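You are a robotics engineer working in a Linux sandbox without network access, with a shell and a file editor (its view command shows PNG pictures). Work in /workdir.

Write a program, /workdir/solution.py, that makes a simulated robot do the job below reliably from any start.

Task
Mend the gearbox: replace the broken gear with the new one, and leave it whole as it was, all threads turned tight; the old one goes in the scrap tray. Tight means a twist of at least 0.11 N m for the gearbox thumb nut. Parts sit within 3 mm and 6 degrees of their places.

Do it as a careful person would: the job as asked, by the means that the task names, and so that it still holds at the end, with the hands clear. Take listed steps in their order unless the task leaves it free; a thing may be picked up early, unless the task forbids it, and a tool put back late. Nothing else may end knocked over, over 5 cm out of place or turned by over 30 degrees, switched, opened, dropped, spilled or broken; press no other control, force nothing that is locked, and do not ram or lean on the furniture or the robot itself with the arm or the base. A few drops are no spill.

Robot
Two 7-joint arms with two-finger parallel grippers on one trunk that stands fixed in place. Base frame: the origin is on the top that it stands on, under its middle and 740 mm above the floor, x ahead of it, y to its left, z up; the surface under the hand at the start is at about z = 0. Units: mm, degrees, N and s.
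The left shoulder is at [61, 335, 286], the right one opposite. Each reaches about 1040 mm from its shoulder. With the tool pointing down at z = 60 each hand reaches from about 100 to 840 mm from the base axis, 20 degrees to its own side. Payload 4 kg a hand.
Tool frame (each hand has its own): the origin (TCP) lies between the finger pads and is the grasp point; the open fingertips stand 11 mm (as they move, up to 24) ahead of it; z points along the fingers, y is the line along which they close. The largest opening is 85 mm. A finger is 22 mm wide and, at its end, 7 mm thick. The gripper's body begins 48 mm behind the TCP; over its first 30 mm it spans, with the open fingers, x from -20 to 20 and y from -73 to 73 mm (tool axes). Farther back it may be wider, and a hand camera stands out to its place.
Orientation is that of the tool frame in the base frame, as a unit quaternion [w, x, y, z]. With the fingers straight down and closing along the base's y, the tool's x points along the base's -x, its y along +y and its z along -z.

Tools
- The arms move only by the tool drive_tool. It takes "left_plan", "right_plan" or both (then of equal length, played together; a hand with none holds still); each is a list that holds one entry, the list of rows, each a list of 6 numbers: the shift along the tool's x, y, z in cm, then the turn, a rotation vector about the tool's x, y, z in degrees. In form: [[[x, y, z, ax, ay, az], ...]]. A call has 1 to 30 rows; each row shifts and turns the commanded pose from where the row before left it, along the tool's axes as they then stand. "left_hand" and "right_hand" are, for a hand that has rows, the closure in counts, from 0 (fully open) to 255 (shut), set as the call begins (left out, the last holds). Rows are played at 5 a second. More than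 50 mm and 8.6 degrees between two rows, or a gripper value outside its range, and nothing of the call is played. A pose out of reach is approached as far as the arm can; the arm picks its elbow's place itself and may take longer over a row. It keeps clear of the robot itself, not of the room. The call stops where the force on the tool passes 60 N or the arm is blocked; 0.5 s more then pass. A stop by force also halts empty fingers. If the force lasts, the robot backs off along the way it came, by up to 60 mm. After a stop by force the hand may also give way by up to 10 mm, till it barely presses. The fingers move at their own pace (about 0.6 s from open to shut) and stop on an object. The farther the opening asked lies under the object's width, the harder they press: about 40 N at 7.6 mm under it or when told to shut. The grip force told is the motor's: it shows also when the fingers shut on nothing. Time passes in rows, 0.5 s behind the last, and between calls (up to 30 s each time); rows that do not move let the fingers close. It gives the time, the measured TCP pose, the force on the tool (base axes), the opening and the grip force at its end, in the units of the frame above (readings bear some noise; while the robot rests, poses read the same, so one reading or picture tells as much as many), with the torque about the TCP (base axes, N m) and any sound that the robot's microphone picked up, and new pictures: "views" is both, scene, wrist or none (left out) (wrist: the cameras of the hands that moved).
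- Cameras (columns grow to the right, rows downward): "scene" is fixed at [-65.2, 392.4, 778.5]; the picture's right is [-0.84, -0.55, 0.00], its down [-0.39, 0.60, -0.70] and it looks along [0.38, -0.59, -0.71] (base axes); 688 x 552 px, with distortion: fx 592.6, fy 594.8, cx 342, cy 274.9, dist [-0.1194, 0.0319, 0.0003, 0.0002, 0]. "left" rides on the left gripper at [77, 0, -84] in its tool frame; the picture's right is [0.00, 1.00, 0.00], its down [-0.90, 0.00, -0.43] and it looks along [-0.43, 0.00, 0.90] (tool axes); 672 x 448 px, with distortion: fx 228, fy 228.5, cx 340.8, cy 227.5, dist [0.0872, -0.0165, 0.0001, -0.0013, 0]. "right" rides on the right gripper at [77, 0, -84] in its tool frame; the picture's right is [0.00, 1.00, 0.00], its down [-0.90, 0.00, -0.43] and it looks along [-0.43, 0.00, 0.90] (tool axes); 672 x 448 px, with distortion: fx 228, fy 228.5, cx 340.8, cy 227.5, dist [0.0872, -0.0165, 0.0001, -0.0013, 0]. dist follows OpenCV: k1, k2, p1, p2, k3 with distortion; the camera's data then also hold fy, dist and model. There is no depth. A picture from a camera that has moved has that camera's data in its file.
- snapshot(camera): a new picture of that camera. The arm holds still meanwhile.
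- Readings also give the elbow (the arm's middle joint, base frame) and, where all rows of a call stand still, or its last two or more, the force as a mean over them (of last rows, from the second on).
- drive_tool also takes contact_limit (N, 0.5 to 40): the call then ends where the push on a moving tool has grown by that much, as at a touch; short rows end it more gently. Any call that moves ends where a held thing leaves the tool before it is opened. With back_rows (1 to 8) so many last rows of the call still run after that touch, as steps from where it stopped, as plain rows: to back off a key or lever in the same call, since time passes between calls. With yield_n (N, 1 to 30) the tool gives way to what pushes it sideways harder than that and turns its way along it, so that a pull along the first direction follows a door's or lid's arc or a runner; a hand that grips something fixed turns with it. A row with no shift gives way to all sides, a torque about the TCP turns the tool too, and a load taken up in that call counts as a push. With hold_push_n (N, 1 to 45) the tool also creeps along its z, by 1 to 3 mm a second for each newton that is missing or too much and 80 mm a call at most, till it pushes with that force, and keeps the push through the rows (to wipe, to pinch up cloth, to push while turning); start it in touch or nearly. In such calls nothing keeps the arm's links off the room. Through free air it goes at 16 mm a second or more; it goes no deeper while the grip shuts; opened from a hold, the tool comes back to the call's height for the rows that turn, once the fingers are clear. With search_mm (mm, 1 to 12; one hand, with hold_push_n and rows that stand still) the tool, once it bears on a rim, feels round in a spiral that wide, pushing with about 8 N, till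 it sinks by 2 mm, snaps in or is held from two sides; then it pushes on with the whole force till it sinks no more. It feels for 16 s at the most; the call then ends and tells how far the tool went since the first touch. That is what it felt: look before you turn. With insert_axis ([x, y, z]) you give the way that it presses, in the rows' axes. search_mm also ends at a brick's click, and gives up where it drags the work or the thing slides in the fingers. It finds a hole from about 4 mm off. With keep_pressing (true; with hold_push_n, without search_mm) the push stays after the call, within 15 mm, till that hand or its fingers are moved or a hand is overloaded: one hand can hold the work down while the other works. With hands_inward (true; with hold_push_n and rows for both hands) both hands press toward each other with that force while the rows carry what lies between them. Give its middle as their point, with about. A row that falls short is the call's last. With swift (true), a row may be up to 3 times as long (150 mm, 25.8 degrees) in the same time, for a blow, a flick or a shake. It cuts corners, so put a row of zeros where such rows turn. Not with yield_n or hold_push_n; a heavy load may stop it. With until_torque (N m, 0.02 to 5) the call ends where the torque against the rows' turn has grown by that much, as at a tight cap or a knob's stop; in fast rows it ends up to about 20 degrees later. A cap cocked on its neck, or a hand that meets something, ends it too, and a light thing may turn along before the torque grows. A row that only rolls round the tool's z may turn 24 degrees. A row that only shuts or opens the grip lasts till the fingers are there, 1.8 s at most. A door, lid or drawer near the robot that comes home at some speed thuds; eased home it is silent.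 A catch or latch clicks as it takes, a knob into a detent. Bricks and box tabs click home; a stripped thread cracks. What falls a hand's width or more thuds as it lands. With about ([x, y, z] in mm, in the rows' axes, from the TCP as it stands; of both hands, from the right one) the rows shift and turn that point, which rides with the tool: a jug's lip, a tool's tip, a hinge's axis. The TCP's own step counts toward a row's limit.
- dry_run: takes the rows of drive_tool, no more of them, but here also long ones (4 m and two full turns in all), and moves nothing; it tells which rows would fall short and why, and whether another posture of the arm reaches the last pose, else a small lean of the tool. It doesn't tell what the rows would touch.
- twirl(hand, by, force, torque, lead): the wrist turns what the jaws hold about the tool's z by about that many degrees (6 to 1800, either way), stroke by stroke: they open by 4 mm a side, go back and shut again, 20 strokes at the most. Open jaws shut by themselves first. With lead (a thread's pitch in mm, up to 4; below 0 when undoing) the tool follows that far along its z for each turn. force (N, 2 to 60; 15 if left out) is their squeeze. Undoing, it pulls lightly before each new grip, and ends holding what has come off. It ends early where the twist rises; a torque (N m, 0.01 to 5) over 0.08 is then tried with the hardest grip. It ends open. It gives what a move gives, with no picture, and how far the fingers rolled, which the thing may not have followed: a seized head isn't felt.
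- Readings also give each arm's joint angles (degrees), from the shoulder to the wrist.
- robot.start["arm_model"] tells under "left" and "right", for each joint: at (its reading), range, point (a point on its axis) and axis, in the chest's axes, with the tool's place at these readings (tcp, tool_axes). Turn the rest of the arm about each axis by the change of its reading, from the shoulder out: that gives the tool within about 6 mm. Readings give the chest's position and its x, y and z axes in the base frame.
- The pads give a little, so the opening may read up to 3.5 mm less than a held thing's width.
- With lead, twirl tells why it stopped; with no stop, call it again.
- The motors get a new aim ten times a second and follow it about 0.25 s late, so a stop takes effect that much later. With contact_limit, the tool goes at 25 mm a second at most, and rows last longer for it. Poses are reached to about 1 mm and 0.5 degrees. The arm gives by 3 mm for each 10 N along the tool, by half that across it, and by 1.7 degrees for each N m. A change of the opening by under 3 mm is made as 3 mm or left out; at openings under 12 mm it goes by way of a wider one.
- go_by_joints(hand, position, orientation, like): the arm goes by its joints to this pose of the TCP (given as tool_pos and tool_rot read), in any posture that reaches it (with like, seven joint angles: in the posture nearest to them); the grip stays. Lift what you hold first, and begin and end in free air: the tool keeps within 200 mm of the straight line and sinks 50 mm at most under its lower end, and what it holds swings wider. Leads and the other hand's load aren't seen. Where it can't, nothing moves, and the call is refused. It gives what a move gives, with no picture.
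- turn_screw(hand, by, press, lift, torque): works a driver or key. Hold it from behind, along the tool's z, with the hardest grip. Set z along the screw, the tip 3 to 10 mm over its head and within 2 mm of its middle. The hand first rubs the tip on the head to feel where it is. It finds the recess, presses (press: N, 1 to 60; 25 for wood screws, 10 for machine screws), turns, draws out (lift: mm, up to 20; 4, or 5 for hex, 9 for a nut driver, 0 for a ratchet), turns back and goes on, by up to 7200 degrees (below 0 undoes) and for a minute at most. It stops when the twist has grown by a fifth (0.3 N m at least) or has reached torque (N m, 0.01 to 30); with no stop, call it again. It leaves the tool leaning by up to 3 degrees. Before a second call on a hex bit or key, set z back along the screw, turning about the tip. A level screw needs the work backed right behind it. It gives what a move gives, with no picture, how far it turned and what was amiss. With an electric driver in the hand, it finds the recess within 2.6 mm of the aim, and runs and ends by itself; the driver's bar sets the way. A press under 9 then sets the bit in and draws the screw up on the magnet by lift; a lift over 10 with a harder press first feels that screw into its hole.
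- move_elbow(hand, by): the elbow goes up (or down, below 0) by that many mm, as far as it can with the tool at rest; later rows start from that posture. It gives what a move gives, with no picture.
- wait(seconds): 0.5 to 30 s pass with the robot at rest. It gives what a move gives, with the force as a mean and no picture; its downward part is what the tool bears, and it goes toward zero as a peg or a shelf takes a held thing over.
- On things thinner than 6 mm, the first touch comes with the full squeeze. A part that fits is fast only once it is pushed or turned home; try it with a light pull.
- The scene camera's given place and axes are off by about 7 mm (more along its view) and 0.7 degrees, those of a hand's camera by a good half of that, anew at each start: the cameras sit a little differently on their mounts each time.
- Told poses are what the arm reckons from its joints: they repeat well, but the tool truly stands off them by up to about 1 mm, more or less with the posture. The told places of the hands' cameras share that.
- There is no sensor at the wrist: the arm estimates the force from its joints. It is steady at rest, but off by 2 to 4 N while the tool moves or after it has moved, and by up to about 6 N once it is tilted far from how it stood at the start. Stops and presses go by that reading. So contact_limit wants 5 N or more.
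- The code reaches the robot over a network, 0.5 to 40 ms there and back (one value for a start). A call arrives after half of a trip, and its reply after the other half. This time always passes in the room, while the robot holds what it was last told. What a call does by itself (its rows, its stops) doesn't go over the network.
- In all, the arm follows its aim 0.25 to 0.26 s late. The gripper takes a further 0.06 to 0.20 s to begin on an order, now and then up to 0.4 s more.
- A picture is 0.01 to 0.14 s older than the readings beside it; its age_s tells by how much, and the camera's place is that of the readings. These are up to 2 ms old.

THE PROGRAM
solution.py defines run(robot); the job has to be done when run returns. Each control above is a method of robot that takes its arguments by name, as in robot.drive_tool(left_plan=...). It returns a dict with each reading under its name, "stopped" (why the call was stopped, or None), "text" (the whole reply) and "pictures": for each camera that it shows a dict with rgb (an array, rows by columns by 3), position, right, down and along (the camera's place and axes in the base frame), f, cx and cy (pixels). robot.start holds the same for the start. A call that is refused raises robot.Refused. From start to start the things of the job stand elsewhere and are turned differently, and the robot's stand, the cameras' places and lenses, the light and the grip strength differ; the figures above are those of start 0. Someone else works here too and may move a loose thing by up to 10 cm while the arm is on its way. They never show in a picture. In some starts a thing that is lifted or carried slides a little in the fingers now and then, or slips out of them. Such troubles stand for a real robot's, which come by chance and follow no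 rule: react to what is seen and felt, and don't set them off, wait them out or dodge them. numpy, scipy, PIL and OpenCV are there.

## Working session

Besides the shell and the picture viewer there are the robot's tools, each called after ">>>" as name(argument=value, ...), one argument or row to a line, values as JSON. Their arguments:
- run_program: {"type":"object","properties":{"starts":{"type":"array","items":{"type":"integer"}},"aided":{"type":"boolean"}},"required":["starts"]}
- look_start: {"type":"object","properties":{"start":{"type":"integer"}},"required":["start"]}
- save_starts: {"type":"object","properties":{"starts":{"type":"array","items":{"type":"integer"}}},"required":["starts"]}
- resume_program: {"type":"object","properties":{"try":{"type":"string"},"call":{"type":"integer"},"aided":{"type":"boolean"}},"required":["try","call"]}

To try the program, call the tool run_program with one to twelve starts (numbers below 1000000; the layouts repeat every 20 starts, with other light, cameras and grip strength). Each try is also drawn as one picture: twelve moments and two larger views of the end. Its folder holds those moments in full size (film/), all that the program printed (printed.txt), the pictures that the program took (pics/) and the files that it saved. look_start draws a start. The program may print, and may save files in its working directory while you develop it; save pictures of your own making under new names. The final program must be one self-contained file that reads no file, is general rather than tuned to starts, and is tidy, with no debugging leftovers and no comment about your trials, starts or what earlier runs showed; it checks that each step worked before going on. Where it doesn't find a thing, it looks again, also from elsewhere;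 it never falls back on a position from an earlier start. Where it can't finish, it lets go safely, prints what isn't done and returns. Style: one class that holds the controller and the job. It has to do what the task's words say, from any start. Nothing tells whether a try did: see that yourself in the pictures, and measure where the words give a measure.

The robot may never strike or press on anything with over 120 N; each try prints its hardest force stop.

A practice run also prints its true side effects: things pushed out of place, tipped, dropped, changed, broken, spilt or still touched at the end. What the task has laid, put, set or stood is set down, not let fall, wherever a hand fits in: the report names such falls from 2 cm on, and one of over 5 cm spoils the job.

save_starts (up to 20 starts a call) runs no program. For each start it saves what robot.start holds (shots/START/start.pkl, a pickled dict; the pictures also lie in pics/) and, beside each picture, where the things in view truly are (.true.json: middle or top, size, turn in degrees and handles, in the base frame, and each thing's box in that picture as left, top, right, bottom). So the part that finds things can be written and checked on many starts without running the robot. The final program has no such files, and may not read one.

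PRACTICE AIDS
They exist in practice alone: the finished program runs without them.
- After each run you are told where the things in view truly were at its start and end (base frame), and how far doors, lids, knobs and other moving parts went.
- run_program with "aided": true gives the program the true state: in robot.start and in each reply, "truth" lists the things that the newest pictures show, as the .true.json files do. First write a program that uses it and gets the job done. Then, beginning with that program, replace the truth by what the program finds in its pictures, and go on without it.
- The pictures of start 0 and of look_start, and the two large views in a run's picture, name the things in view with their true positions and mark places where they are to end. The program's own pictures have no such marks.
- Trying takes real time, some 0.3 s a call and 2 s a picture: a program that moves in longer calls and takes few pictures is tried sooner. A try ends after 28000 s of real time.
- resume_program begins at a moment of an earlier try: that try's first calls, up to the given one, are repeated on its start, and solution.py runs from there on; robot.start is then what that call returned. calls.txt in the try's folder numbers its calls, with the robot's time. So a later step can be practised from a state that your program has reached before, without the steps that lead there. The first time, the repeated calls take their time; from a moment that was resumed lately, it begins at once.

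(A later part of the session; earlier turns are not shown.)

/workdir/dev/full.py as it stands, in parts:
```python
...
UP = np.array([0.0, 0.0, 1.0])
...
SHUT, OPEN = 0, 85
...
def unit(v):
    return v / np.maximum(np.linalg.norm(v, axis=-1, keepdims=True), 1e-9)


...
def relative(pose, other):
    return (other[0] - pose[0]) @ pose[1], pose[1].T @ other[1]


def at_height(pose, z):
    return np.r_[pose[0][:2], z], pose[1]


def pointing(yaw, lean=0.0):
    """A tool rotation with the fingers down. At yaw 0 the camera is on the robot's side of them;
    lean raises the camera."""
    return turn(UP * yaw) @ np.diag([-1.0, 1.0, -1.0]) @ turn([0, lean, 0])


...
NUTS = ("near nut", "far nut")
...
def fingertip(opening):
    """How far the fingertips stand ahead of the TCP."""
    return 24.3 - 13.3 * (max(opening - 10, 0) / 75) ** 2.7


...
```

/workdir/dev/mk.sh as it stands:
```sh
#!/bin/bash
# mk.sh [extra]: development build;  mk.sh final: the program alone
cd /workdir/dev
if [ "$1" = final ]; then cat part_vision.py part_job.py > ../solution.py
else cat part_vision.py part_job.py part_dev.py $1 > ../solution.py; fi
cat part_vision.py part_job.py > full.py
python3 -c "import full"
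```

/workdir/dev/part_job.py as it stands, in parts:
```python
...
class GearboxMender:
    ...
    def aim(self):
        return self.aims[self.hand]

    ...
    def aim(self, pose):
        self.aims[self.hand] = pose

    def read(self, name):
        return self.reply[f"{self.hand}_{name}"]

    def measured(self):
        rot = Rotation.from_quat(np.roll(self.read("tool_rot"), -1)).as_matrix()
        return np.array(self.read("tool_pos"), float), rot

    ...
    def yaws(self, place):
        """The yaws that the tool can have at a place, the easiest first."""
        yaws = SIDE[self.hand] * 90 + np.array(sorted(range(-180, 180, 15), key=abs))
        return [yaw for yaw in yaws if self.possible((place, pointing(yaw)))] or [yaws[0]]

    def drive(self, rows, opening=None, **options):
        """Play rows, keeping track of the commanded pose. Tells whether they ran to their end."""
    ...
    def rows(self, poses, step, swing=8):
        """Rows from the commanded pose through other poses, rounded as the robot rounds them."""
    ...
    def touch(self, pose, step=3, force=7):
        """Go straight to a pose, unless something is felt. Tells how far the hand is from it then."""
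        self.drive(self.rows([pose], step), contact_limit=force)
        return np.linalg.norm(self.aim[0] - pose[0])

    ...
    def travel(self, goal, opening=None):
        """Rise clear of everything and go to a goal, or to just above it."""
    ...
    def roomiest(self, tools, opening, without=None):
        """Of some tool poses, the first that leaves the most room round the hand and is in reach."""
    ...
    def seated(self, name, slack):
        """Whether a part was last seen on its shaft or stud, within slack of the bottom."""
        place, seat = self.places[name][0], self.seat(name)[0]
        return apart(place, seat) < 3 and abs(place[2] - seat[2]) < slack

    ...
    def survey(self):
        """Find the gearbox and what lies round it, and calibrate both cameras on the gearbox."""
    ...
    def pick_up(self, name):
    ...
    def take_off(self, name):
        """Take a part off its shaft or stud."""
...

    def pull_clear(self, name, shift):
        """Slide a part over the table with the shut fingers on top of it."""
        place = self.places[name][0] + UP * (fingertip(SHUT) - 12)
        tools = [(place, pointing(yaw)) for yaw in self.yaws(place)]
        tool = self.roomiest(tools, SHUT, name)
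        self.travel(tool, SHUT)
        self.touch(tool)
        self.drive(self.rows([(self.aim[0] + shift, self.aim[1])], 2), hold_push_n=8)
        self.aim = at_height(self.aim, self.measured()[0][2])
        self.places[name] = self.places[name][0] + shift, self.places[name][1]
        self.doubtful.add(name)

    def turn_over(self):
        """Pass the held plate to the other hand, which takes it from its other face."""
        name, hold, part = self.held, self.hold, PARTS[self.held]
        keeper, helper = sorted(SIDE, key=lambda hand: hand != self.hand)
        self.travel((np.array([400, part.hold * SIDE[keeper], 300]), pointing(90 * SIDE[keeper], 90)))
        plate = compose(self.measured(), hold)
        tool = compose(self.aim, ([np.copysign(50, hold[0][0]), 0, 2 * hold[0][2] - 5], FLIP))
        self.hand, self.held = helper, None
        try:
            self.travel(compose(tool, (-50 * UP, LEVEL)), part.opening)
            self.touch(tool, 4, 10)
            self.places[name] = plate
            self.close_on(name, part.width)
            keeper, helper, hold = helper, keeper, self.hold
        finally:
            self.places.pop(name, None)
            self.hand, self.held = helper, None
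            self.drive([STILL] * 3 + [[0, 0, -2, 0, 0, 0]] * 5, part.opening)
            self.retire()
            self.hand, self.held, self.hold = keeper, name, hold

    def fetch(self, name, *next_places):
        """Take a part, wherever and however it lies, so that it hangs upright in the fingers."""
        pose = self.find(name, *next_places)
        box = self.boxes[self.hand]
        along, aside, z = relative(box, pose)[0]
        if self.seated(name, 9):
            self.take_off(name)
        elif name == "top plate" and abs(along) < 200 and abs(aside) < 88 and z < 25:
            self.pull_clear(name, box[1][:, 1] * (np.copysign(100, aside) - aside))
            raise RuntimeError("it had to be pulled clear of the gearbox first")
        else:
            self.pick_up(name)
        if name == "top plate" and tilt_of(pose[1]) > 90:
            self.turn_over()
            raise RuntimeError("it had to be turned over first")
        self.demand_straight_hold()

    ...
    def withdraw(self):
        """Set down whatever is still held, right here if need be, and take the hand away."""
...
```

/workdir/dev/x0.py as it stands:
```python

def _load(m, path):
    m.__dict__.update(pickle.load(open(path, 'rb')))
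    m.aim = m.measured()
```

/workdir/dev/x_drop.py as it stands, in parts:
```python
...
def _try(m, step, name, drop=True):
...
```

```bash
cd /workdir/runs/035_start14; awk '/^#66 /,/^#80 /' log.txt | cut -c1-220
```

```text
#66 529.1 move l 1 [400.   66.8 348.3] y90.1 t90 F [ 1.4 -1.1  2.9] w 60.5 el621 {'left_hand': 75} 
#67 532.2 touch l 13 [399.6  16.1 348.5] y90.0 t90 F [ 2.1 -1.9  2.3] w 60.5 el619 {'contact_limit': 10} 
#68 533.9 close_ l 1 [400.1  16.7 348.3] y90.1 t90 F [ 2.7 -1.8  3.2] w 44.0 el619 {'left_hand': 255} 
#69 536.2 turn_o r 8 [ 399.8 -119.4  300.2] y-89.8 t90 F [-0.2 -0.7  0.3] w 60.5 el605 {'right_hand': 75} 
#71 540.2 move r 17 [ 329.8 -170.5  330.1] y-90.2 t0 F [ 2.2  0.3 -0.9] w 60.5 el707  
#73 544.1 move r 16 [ 449.6 -440.   379.9] y-90.2 t0 F [-0.7  0.2  0.5] w 85.1 el695 {'right_hand': 0} 
PRINT top plate: it had to be turned over first
   > free_spots top plate [212.5 -55.    0. ] h29.9 t0 cpu 0.2
#76 550.9 move l 30 [209.7 -59.1  70.9] y-162.2 t0 F [ 0.5 -1.7  2.1] w 44.0 el635  
#77 551.9 move l 2 [188.9 -67.4  71.4] y-150.0 t0 F [ 0.  -2.5 -0.7] w 44.0 el635  
#78 555.5 touch l 21 [189.2 -67.4  33.4] y-150.2 t0 F [2.2 0.2 2.5] w 0.0 el615 {'contact_limit': 7} row 16 (left hand): CONTACT; the 
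PRINT top plate: it slipped out of the fingers
#79 558.2 reset_ l 10 [188.7 -68.  320. ] y-150.1 t0 F [ 1.6 -1.1 -0.2] w 85.1 el692 {'left_hand': 0} 
#80 571.1 reset_ l 0 [279.4 170.1 319.9] y-0.2 t0 F [ 0.9 -1.3  1. ] w 85.1 el705  
```

```bash
cd /workdir/dev; python3 - <<'EOF'
s=open('part_job.py').read()
old=s[s.index("    def pull_clear(self"):s.index("    def turn_over")]
new='''    def pull_clear(self, name):
        """If the plate leans on something or lies against the gearbox, slide it away from there
        with the shut fingers on top of it. Tells whether it did."""
        box, (place, rot) = self.boxes[self.hand], self.places[name]
        along, aside, z = relative(box, (place, rot))[0]
        if z < 25 and abs(rot[2, 1]) > 0.2:
            shift = -np.copysign(35, rot[2, 1]) * unit(rot[:, 1] * [1, 1, 0])
        elif z < 25 and abs(along) < 200 and abs(aside) < 88:
            shift = (np.copysign(105, aside) - aside) * box[1][:, 1]
        else:
            return False
        above = place + UP * (fingertip(SHUT) - 12)
        tool = self.roomiest([(above, pointing(yaw)) for yaw in self.yaws(place)], SHUT, name)
        self.travel(tool, SHUT)
        self.touch(tool)
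        self.drive(self.rows([(self.aim[0] + shift, self.aim[1])], 2), hold_push_n=8)
        self.aim = at_height(self.aim, self.measured()[0][2])
        self.places[name] = place + shift, rot
        self.doubtful.add(name)
        return True

'''
s=s.replace(old,new)
old=s[s.index("        box = self.boxes[self.hand]\n        along, aside"):s.index("        else:\n            self.pick_up(name)")]
new='''        if self.seated(name, 9):
            self.take_off(name)
        elif name == "top plate" and self.pull_clear(name):
            raise RuntimeError("it had to be pulled clear first")
'''
s=s.replace(old,new)
open('part_job.py','w').write(s)
EOF
cat > x_all.py <<'EOF'
def _dev(m):
    m.survey()
    covers = ["handwheel", *NUTS, "top plate", "yellow gear"]
    steps = ([(m.strip, name) for name in covers] + [(m.scrap, "broken gear")] + [(m.mount, name) for name in ["new gear", *reversed(covers)]])
    for step, name in steps:
        if not _try(m, step, name, name != 'top plate'): break
    m.withdraw()
EOF
./mk.sh "x0.py x_drop.py x_all.py"; sed -n '/def fetch/,/def check_hold/p' part_job.py
```

```text
    def fetch(self, name, *next_places):
        """Take a part, wherever and however it lies, so that it hangs upright in the fingers."""
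        pose = self.find(name, *next_places)
        if self.seated(name, 9):
            self.take_off(name)
        elif name == "top plate" and self.pull_clear(name):
            raise RuntimeError("it had to be pulled clear first")
        else:
            self.pick_up(name)
        if name == "top plate" and tilt_of(pose[1]) > 90:
            self.turn_over()
            raise RuntimeError("it had to be turned over first")
        self.demand_straight_hold()

    def check_hold(self):
```

>>> run_program(
  starts=[0,2,6,11,13,15],
  aided=true,
)

```text
start 0: the program ran to its end; ended at 1490 s after 880 calls; force stops 0; side effects: none; picture: runs/036_start0/film.png
truly, at the start (base frame, mm): steel pinion middle [338.0, 38.0, 49.0], turned -90.0 degrees; new gear middle [412.0, 187.0, 18.0], turned -40.0 degrees; yellow gear middle [338.0, -38.0, 40.0], turned -90.0 degrees; green top plate middle [338.0, 0.0, 55.0], turned -90.0 degrees; gearbox thumb nut middle [338.0, 89.0, 66.0], turned -90.0 degrees; gearbox thumb nut middle [338.0, -89.0, 66.0], turned -90.0 degrees; red handwheel middle [338.0, 38.0, 74.0], turned -90.0 degrees; broken gear middle [338.0, 0.0, 40.0], turned -90.0 degrees; scrap tray top [233.0, -262.0, 4.0], turned -57.0 degrees; leaflet middle [575.0, -15.0, 133.0], turned -91.0 degrees; brass pole middle [428.0, 299.0, 47.0], turned -90.0 degrees; brass pole middle [428.0, 337.0, 47.0], turned -90.0 degrees; scrap tray middle [233.0, -262.0, 12.0], turned -57.0 degrees; white horse middle [358.0, 344.0, 22.0], turned -97.0 degrees; brass pole middle [428.0, 375.0, 47.0], turned -90.0 degrees; white horse middle [303.0, 340.0, 22.0], turned -87.0 degrees
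truly, at the end (base frame, mm): steel pinion middle [338.0, 38.0, 49.0], turned -91.0 degrees; new gear middle [338.0, 0.0, 40.0], turned 54.0 degrees; yellow gear middle [338.0, -38.0, 40.0], turned -92.0 degrees; green top plate middle [338.0, 0.0, 55.0], turned -90.0 degrees; gearbox thumb nut middle [338.0, 89.0, 66.0], turned -59.0 degrees; gearbox thumb nut middle [338.0, -89.0, 66.0], turned -39.0 degrees; red handwheel middle [338.0, 38.0, 74.0], turned -66.0 degrees; broken gear middle [233.0, -262.0, 22.0], turned -94.0 degrees; scrap tray top [233.0, -262.0, 4.0], turned -57.0 degrees; brass pole middle [428.0, 413.0, 47.0], turned -90.0 degrees; leaflet middle [577.0, 590.0, 133.0], turned -90.0 degrees; brass pole middle [428.0, 375.0, 47.0], turned -90.0 degrees; pole block middle [428.0, 375.0, 7.0], turned -90.0 degrees; white horse middle [358.0, 344.0, 22.0], turned -97.0 degrees
[259] OK strip handwheel landed ['[280 156  11] t180'] ['it has to be set down ', 'it has to be set down ']
[416] OK strip near nut landed ['[332 218   6] t0'] []
[564] OK strip far nut landed ['[ 335 -186    6] t0'] []
[656] OK strip yellow gear landed ['[337 -39  40] t0'] []
[758] OK scrap broken gear landed ['[ 283 -144   18] t0'] []
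[865] OK mount new gear landed ['[370  96  41] t0'] []
[970] OK mount yellow gear landed ['[ 355 -172   19] t39'] []
[1208] OK mount far nut landed ['[ 335 -176    6] t0'] ['tight at 0.20 N m']
[1405] OK mount near nut landed ['[327 215   6] t0'] ['tight at 0.24 N m']
[1482] OK mount handwheel landed ['[268 177  11] t0'] []

start 2: the program ran to its end; ended at 1875 s after 1059 calls; force stops 0; side effects: none; picture: runs/036_start2/film.png
truly, at the start (base frame, mm): new gear middle [208.0, 187.0, 18.0], turned -170.0 degrees; yellow gear middle [388.0, -88.0, 40.0], turned -90.0 degrees; green top plate middle [388.0, -50.0, 55.0], turned -90.0 degrees; gearbox thumb nut middle [388.0, 39.0, 66.0], turned -90.0 degrees; gearbox thumb nut middle [388.0, -139.0, 66.0], turned -90.0 degrees; red handwheel middle [388.0, -12.0, 74.0], turned -90.0 degrees; broken gear middle [388.0, -50.0, 40.0], turned -90.0 degrees; scrap tray top [207.0, -34.0, 4.0], turned 66.0 degrees; leaflet middle [600.0, -41.0, 133.0], turned -86.0 degrees; brass pole middle [478.0, 249.0, 47.0], turned -90.0 degrees; white horse middle [353.0, 290.0, 22.0], turned -87.0 degrees; scrap tray middle [207.0, -34.0, 12.0], turned 66.0 degrees; brass pole middle [478.0, 287.0, 47.0], turned -90.0 degrees; white horse middle [408.0, 295.0, 22.0], turned -97.0 degrees; white horse middle [295.0, 315.0, 22.0], turned -95.0 degrees; brass pole middle [478.0, 325.0, 47.0], turned -90.0 degrees
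truly, at the end (base frame, mm): steel pinion middle [388.0, -12.0, 49.0], turned -83.0 degrees; new gear middle [388.0, -50.0, 40.0], turned -158.0 degrees; yellow gear middle [416.0, 37.0, 40.0], turned -79.0 degrees; green top plate middle [282.0, -200.0, 5.0], turned -90.0 degrees; gearbox thumb nut middle [337.0, 127.0, 6.0], turned -57.0 degrees; gearbox thumb nut middle [387.0, -242.0, 6.0], turned -29.0 degrees; red handwheel middle [291.0, 36.0, 11.0], turned -54.0 degrees; broken gear middle [201.0, -31.0, 22.0], turned -88.0 degrees; scrap tray top [200.0, -32.0, 4.0], turned 67.0 degrees; brass pole middle [478.0, 401.0, 47.0], turned -90.0 degrees; leaflet middle [627.0, 540.0, 133.0], turned -90.0 degrees; brass pole middle [478.0, 363.0, 47.0], turned -90.0 degrees; white horse middle [403.0, 395.0, 22.0], turned -86.0 degrees; brass pole middle [478.0, 325.0, 47.0], turned -90.0 degrees; white horse middle [348.0, 390.0, 22.0], turned -81.0 degrees; brass pole middle [478.0, 287.0, 47.0], turned -90.0 degrees
[304] OK strip handwheel landed ['[262  33  11] t180'] ['it has to be set down ', 'it has to be set down ', 'it has to be set down ']
[614] OK strip near nut landed ['[368 119   4] t176'] ['it has to be set down ', 'it is no longer where ', 'it has to be set down ']
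[906] OK strip far nut landed ['[ 417 -225    6] t180'] ['it has to be set down ', 'it has to be set down ']
[1038] OK strip yellow gear landed ['[389 109  19] t39'] []
[1180] OK scrap broken gear landed ['[280 -45  18] t0'] []
[1273] OK mount new gear landed ['[268 106  18] t0'] []
[1863] FAIL mount yellow gear landed ['[417  37  40] t41'] ['the hand did not get w', 'the place is out of re', 'the hand did not get w', 'the place is out of re', 'the hand did not get w', 'the hand did not get w', 'the place is out of re', 'the place is out of re', 'the hand did not get w', 'the hand did not get w', 'the hand did not get w', 'the hand did not get w', 'the hand did not get w', '', "RuntimeError('too many tries with the yellow gear')"]

start 6: the program ran to its end; ended at 786 s after 417 calls; force stops 0; side effects: none; picture: runs/036_start6/film.png
truly, at the start (base frame, mm): new gear middle [131.0, 141.0, 18.0], turned 118.0 degrees; yellow gear middle [388.0, -38.0, 40.0], turned -90.0 degrees; green top plate middle [388.0, 0.0, 55.0], turned -90.0 degrees; gearbox thumb nut middle [388.0, 89.0, 66.0], turned -90.0 degrees; gearbox thumb nut middle [388.0, -89.0, 66.0], turned -90.0 degrees; red handwheel middle [388.0, 38.0, 74.0], turned -90.0 degrees; broken gear middle [388.0, 0.0, 40.0], turned -90.0 degrees; scrap tray top [279.0, -171.0, 4.0], turned -109.0 degrees; brass pole middle [478.0, 299.0, 47.0], turned -90.0 degrees; leaflet middle [602.0, -51.0, 133.0], turned -100.0 degrees; brass pole middle [478.0, 337.0, 47.0], turned -90.0 degrees; brass pole middle [478.0, 375.0, 47.0], turned -90.0 degrees; white horse middle [408.0, 344.0, 22.0], turned -97.0 degrees; brass pole middle [478.0, 413.0, 47.0], turned -90.0 degrees; pole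 block middle [478.0, 375.0, 7.0], turned -90.0 degrees; white horse middle [353.0, 339.0, 22.0], turned -87.0 degrees
truly, at the end (base frame, mm): steel pinion middle [388.0, 38.0, 49.0], turned -90.0 degrees; new gear middle [131.0, 141.0, 18.0], turned 118.0 degrees; yellow gear middle [388.0, -38.0, 40.0], turned -90.0 degrees; green top plate middle [388.0, 0.0, 55.0], turned -90.0 degrees; gearbox thumb nut middle [258.0, 196.0, 11.0], turned -179.0 degrees; gearbox thumb nut middle [388.0, -89.0, 66.0], turned -90.0 degrees; red handwheel middle [343.0, 197.0, 11.0], turned -83.0 degrees; broken gear middle [388.0, 0.0, 40.0], turned -90.0 degrees; scrap tray top [279.0, -171.0, 4.0], turned -109.0 degrees; brass pole middle [478.0, 451.0, 47.0], turned -90.0 degrees; brass pole middle [478.0, 413.0, 47.0], turned -90.0 degrees; brass pole middle [478.0, 375.0, 47.0], turned -90.0 degrees; white horse middle [403.0, 444.0, 22.0], turned -86.0 degrees; brass pole middle [478.0, 337.0, 47.0], turned -90.0 degrees; leaflet middle [627.0, 590.0, 133.0], turned -90.0 degrees; white horse middle [348.0, 439.0, 22.0], turned -81.0 degrees
[143] OK strip handwheel landed ['[379  68  72] t0'] []
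[775] FAIL strip near nut landed ['[468 172   6] t180'] ['it has to be set down ', 'the hand did not get w', 'the place is out of re', 'the hand did not get w', 'the hand did not get w', 'the place is out of re', 'the hand did not get w', 'the hand did not get w', 'the hand did not get w', 'the place is out of re', 'the hand did not get w', 'the place is out of re', 'the hand did not get w', '', "RuntimeError('too many tries with the near nut')"]

start 11: the program ran to its end; ended at 1062 s after 550 calls; force stops 12, the hardest at 64 N; side effects: none; picture: runs/036_start11/film.png
truly, at the start (base frame, mm): steel pinion middle [288.0, 38.0, 49.0], turned -90.0 degrees; new gear middle [170.0, -26.0, 18.0], turned -112.0 degrees; yellow gear middle [288.0, -38.0, 40.0], turned -90.0 degrees; green top plate middle [288.0, 0.0, 55.0], turned -90.0 degrees; gearbox thumb nut middle [288.0, 89.0, 66.0], turned -90.0 degrees; gearbox thumb nut middle [288.0, -89.0, 66.0], turned -90.0 degrees; red handwheel middle [288.0, 38.0, 74.0], turned -90.0 degrees; broken gear middle [288.0, 0.0, 40.0], turned -90.0 degrees; scrap tray top [217.0, -211.0, 4.0], turned -105.0 degrees; leaflet middle [459.0, -119.0, 133.0], turned -94.0 degrees; brass pole middle [378.0, 299.0, 47.0], turned -90.0 degrees; brass pole middle [378.0, 337.0, 47.0], turned -90.0 degrees; scrap tray middle [217.0, -211.0, 12.0], turned -105.0 degrees; brass pole middle [378.0, 375.0, 47.0], turned -90.0 degrees; white horse middle [308.0, 345.0, 22.0], turned -97.0 degrees; pole block middle [378.0, 375.0, 7.0], turned -90.0 degrees
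truly, at the end (base frame, mm): steel pinion middle [288.0, 38.0, 49.0], turned -90.0 degrees; new gear middle [92.0, -5.0, 18.0], turned -112.0 degrees; yellow gear middle [518.0, 194.0, 18.0], turned -94.0 degrees; green top plate middle [276.0, 203.0, 5.0], turned -30.0 degrees; gearbox thumb nut middle [137.0, -107.0, 6.0], turned -165.0 degrees; red handwheel middle [170.0, 75.0, 11.0], turned -29.0 degrees; broken gear middle [575.0, 193.0, 18.0], turned 168.0 degrees; scrap tray top [217.0, -211.0, 4.0], turned -105.0 degrees; brass pole middle [378.0, 337.0, 47.0], turned -90.0 degrees; brass pole middle [378.0, 299.0, 47.0], turned -90.0 degrees; pole block middle [378.0, 375.0, 7.0], turned -90.0 degrees; white horse middle [308.0, 345.0, 22.0], turned -97.0 degrees; leaflet middle [489.0, -177.0, 133.0], turned -104.0 degrees
[145] OK strip handwheel landed ['[223  52  15] t28'] []
[330] OK strip near nut landed ['[327 167   6] t0'] []
[490] OK strip far nut landed ['[206 -98   6] t0'] []
[618] OK strip yellow gear landed ['[372  99  19] t40'] []
[1053] FAIL scrap broken gear landed ['[175 -87  18] t129'] ['it has to be set down ', 'the hand did not get w', 'the hand did not get w', 'the hand did not get w', 'the hand did not get w', 'the hand did not get w', 'the hand did not get w', 'the hand did not get w', 'the hand did not get w', 'the hand did not get w', 'the hand did not get w', 'the hand did not get w', 'the hand did not get w', '', "RuntimeError('too many tries with the broken gear')"]

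start 13: the program ran to its end; ended at 572 s after 333 calls; force stops 0; side effects: none; picture: runs/036_start13/film.png
truly, at the start (base frame, mm): new gear middle [235.0, 100.0, 18.0], turned -13.0 degrees; yellow gear middle [338.0, -38.0, 40.0], turned -90.0 degrees; green top plate middle [338.0, 0.0, 55.0], turned -90.0 degrees; gearbox thumb nut middle [338.0, 89.0, 66.0], turned -90.0 degrees; gearbox thumb nut middle [338.0, -89.0, 66.0], turned -90.0 degrees; red handwheel middle [338.0, 38.0, 74.0], turned -90.0 degrees; broken gear middle [338.0, 0.0, 40.0], turned -90.0 degrees; scrap tray top [124.0, -157.0, 4.0], turned -104.0 degrees; leaflet middle [521.0, 42.0, 133.0], turned -97.0 degrees; brass pole middle [428.0, 299.0, 47.0], turned -90.0 degrees; brass pole middle [428.0, 337.0, 47.0], turned -90.0 degrees; brass pole middle [428.0, 375.0, 47.0], turned -90.0 degrees; white horse middle [358.0, 345.0, 22.0], turned -97.0 degrees; white horse middle [303.0, 340.0, 22.0], turned -87.0 degrees; brass pole middle [428.0, 413.0, 47.0], turned -90.0 degrees; pole block middle [428.0, 375.0, 7.0], turned -90.0 degrees
truly, at the end (base frame, mm): steel pinion middle [338.0, 38.0, 49.0], turned -90.0 degrees; new gear middle [235.0, 100.0, 18.0], turned -14.0 degrees; yellow gear middle [338.0, -38.0, 40.0], turned -90.0 degrees; green top plate middle [338.0, 0.0, 55.0], turned -90.0 degrees; gearbox thumb nut middle [338.0, 89.0, 66.0], turned -90.0 degrees; gearbox thumb nut middle [338.0, -89.0, 66.0], turned -90.0 degrees; red handwheel middle [280.0, 188.0, 24.0], turned -44.0 degrees; broken gear middle [338.0, 0.0, 40.0], turned -90.0 degrees; scrap tray top [124.0, -159.0, 4.0], turned -103.0 degrees; brass pole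 middle [428.0, 451.0, 47.0], turned -90.0 degrees; leaflet middle [577.0, 590.0, 133.0], turned -90.0 degrees; white horse middle [353.0, 445.0, 22.0], turned -86.0 degrees; brass pole middle [428.0, 299.0, 47.0], turned -90.0 degrees; pole block middle [428.0, 375.0, 7.0], turned -90.0 degrees; white horse middle [298.0, 440.0, 22.0], turned -81.0 degrees
[556] FAIL strip handwheel landed ['[ 96 -69  11] t180'] ['it has to be set down ', 'it has to be set down ', 'the place is out of re', 'the place is out of re', 'the place is out of re', 'the place is out of re', 'the place is out of re', 'the place is out of re', 'the place is out of re', 'the place is out of re', 'the place is out of re', 'the place is out of re', 'the place is out of re', '', "RuntimeError('too many tries with the handwheel')"]

start 15: the program ran to its end; ended at 1956 s after 1060 calls; force stops 0; side effects: none; picture: runs/036_start15/film.png
truly, at the start (base frame, mm): new gear middle [280.0, -174.0, 18.0], turned 67.0 degrees; yellow gear middle [388.0, -138.0, 40.0], turned -90.0 degrees; green top plate middle [388.0, -100.0, 55.0], turned -90.0 degrees; gearbox thumb nut middle [388.0, -11.0, 66.0], turned -90.0 degrees; gearbox thumb nut middle [388.0, -189.0, 66.0], turned -90.0 degrees; red handwheel middle [388.0, -62.0, 74.0], turned -90.0 degrees; broken gear middle [388.0, -100.0, 40.0], turned -90.0 degrees; scrap tray top [275.0, -315.0, 4.0], turned -71.0 degrees; scrap tray middle [275.0, -315.0, 12.0], turned -71.0 degrees; leaflet middle [586.0, -136.0, 133.0], turned -83.0 degrees; brass pole middle [478.0, 199.0, 47.0], turned -90.0 degrees; brass pole middle [478.0, 237.0, 47.0], turned -90.0 degrees; white horse middle [408.0, 244.0, 22.0],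 turned -97.0 degrees; brass pole middle [478.0, 275.0, 47.0], turned -90.0 degrees; white horse middle [353.0, 239.0, 22.0], turned -87.0 degrees; pole block middle [478.0, 275.0, 7.0], turned -90.0 degrees
truly, at the end (base frame, mm): steel pinion middle [388.0, -62.0, 49.0], turned -98.0 degrees; new gear middle [388.0, -100.0, 40.0], turned 67.0 degrees; yellow gear middle [388.0, -138.0, 40.0], turned -28.0 degrees; green top plate middle [388.0, -100.0, 55.0], turned -90.0 degrees; gearbox thumb nut middle [388.0, -11.0, 66.0], turned -32.0 degrees; gearbox thumb nut middle [388.0, -189.0, 66.0], turned 170.0 degrees; red handwheel middle [388.0, -62.0, 74.0], turned -25.0 degrees; broken gear middle [276.0, -315.0, 22.0], turned -109.0 degrees; scrap tray top [275.0, -315.0, 4.0], turned -71.0 degrees; leaflet middle [627.0, 490.0, 133.0], turned -90.0 degrees; brass pole middle [478.0, 351.0, 47.0], turned -90.0 degrees; brass pole middle [478.0, 313.0, 47.0], turned -90.0 degrees; white horse middle [403.0, 344.0, 22.0], turned -86.0 degrees; brass pole middle [478.0, 275.0, 47.0], turned -90.0 degrees; white horse middle [348.0, 339.0, 22.0], turned -81.0 degrees; brass pole middle [478.0, 237.0, 47.0], turned -90.0 degrees
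[340] OK strip handwheel landed ['[387  82  11] t180'] ['it is no longer where ', 'it has to be set down ', 'it has to be set down ']
[501] OK strip near nut landed ['[266 -22   6] t0'] []
[719] OK strip far nut landed ['[ 404 -236    5] t12'] []
[839] OK strip yellow gear landed ['[ 389 -139   40] t0'] []
[976] OK scrap broken gear landed ['[ 307 -220   25] t28'] []
[1041] OK mount new gear landed [] []
[1150] OK mount yellow gear landed ['[ 342 -134   39] t0'] []
[1549] OK mount far nut landed ['[361 182   6] t180'] ['it slipped out of the ', 'it has to be set down ', 'it has to be set down ', 'tight at 0.23 N m']
[1741] OK mount near nut landed ['[236 -20   6] t0'] ['tight at 0.21 N m']
[1948] OK mount handwheel landed ['[390 116  11] t180'] ['it has to be set down ', 'it has to be set down ']
```

```bash
cd /workdir/runs; f(){ echo "--- $1"; grep -v "snap\|> spot" $1/log.txt | grep -B$3 -A1 -m1 "PRINT.*$2" | sed 's/ F \[[^]]*\]//; s/(1 is at the shoulder)//' | cut -c1-290; }; f 036_start2 "did not get" 5; f 036_start2 "out of reach" 4; f 036_start6 "did not get" 6; f 036_start6 "out of reach" 3; f 036_start13 "out of reach" 5; f 036_start11 "did not get" 12
```

```text
--- 036_start2
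#784 1350.4 touch r 8 [437.6  33.3  72.4] y89.6 t41 w 34.3 el426 {'contact_limit': 10} 
#785 1352.1 settle r 6 [438.   33.8  72.6] y89.6 t41 w 34.3 el425  
#786 1352.8 move r 1 [436.8  34.4  71. ] y89.6 t40 w 34.3 el428  
#787 1353.5 move r 1 [438.3  32.7  72.3] y89.8 t40 w 34.3 el425  
#788 1354.3 move r 1 [437.8  34.   72.7] y89.9 t41 w 34.3 el425  
PRINT yellow gear: the hand did not get where it should
#789 1356.4 reset_ r 9 [434.4  32.6 201. ] y89.0 t43 w 85.2 el455 {'right_hand': 0}  right hand out of reach, approached as far as the arm can: row 6 (row 6: joint 6 at its end ; short by 20.0 mm and 1.0 degrees)
--- 036_start2
#799 1379.6 move r 29 [417.4  36.8 100.3] y164.9 t0 w 85.2 el567 {'right_hand': 0} 
#803 1383.3 move r 15 [417.8  37.   99.7] y-89.8 t0 w 85.2 el602 {'right_hand': 0} 
   > inspect yellow gear [417.1  36.9  39.6] h66.2 t42 TRUE [416.0, 37.0, 40.0] y-79.0 t42 cpu 9.4
#806 dry right hand would fall short: row 11 (row 11: joint 6 at its end ; short by 5.0 mm and 2.0 degrees; no clear posture reaches the last pose from here; it does with the tool turned 
PRINT yellow gear: the place is out of reach
#807 1394.7 reset_ r 8 [417.4  36.4 320. ] y-89.8 t0 w 85.2 el652 {'right_hand': 0} 
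--- 036_start6
#191 351.8 move r 29 [253.9 197.2  80.1] y164.7 t0 w 85.1 el541 {'right_hand': 0} 
#195 355.5 move r 15 [254.3 197.7  79.7] y-90.1 t0 w 85.1 el570 {'right_hand': 0} 
   > inspect near nut [259.  195.4  11.9] h104.7 t89 TRUE [258.0, 196.0, 11.0] y-179.0 t90 cpu 8.2
#199 365.6 move r 7 [257.5 219.5  75. ] y-87.0 t30 w 40.3 el350 {'right_hand': 135} 
#200 366.4 move r 1 [257.  218.4  75.2] y-87.1 t30 w 40.3 el358 {'right_hand': 135} 
#201 367.1 move r 1 [257.7 217.5  74.7] y-87.1 t31 w 40.3 el352 {'right_hand': 135} 
PRINT near nut: the hand did not get where it should
#202 368.5 reset_ r 9 [257.3 215.1 101.5] y-87.1 t30 w 85.1 el376 {'right_hand': 0}  right hand out of reach, approached as far as the arm can: row 2 (row 2: joint 6 at its end ; short by 28.0 mm and 0.0 degrees)
--- 036_start6
#216 395.1 move r 15 [259.  195.9  80. ] y-89.8 t0 w 85.1 el570 {'right_hand': 0} 
   > inspect near nut [258.9 195.9  12. ] h93.6 t85 TRUE [258.0, 196.0, 11.0] y-179.0 t90 cpu 8.2
#219 dry right hand would fall short: row 8 (row 8: joint 6 at its end ; short by 1.0 mm and 3.0 degrees; no clear posture reaches the last pose from here; it does with the tool turned by
PRINT near nut: the place is out of reach
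#220 405.2 reset_ r 8 [259.2 195.2 320.6] y-90.0 t0 w 85.1 el624 {'right_hand': 0} 
--- 036_start13
#157 239.8 move r 22 [279.6 188.5  81.7] y15.1 t0 w 85.2 el570 {'right_hand': 0} 
#161 246.3 move r 29 [280.6 188.3  82.5] y164.9 t0 w 85.2 el542 {'right_hand': 0} 
#165 249.9 move r 15 [279.4 188.7  82.4] y-89.9 t0 w 85.2 el570 {'right_hand': 0} 
   > inspect handwheel [279.4 188.   23.2] h135.4 t90 TRUE [280.0, 188.0, 24.0] y-44.0 t90 cpu 6.4
#168 dry right hand would fall short: row 7 (row 7: joint 6 at its end ; short by 1.0 mm and 4.0 degrees; no clear posture reaches the last pose from here; it does with the tool turned by
PRINT handwheel: the place is out of reach
#169 258.2 reset_ r 8 [279.6 187.8 319.8] y-90.1 t0 w 85.2 el624 {'right_hand': 0} 
--- 036_start11
PRINT broken gear: it has to be set down and taken anew
   > free_spots broken gear [600.  137.5   0. ] h89.5 t0 cpu 0.1
#432 772.7 move l 6 [166.4 -88.3  82. ] y-168.2 t0 w 55.6 el626  
#433 779.5 move l 30 [591.7 153.4  85. ] y119.9 t40 w 55.6 el561  
#434 780.6 move l 2 [591.  153.4  82.1] y120.1 t55 w 55.6 el432  
#435 785.0 touch l 21 [591.3 153.4  33.9] y120.1 t55 w 55.6 el378 {'contact_limit': 7} row 19 (left hand): CONTACT; the 
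#436 786.1 releas l 1 [591.3 153.4  33.8] y120.1 t55 w 73.5 el378 {'left_hand': 34} 
#437 788.6 reset_ l 10 [590.8 153.7 320.1] y120.0 t55 w 85.3 el644 {'left_hand': 0} 
#438 792.8 reset_ l 0 [279.9 169.8 320.3] y0.2 t0 w 85.3 el705  
#441 797.8 move l 22 [ 215.7 -209.9  128.3] y89.8 t0 w 85.3 el593 {'left_hand': 0} 
   > inspect scrap tray [ 217.3 -209.5   12. ] h74.1 t0 TRUE [217.0, -211.0, 12.0] y-105.0 t0 cpu 1.0
#445 804.8 move l 27 [564.5 109.1 161.3] y-171.1 t9 w 85.3 el620 {'left_hand': 0} row 27 (left hand): the force on the tool passed its limit at 60 N (the reading
PRINT broken gear: the hand did not get where it should
#446 806.5 reset_ l 6 [563.6 108.8 310.8] y-171.0 t6 w 85.3 el643 {'left_hand': 0} 
```

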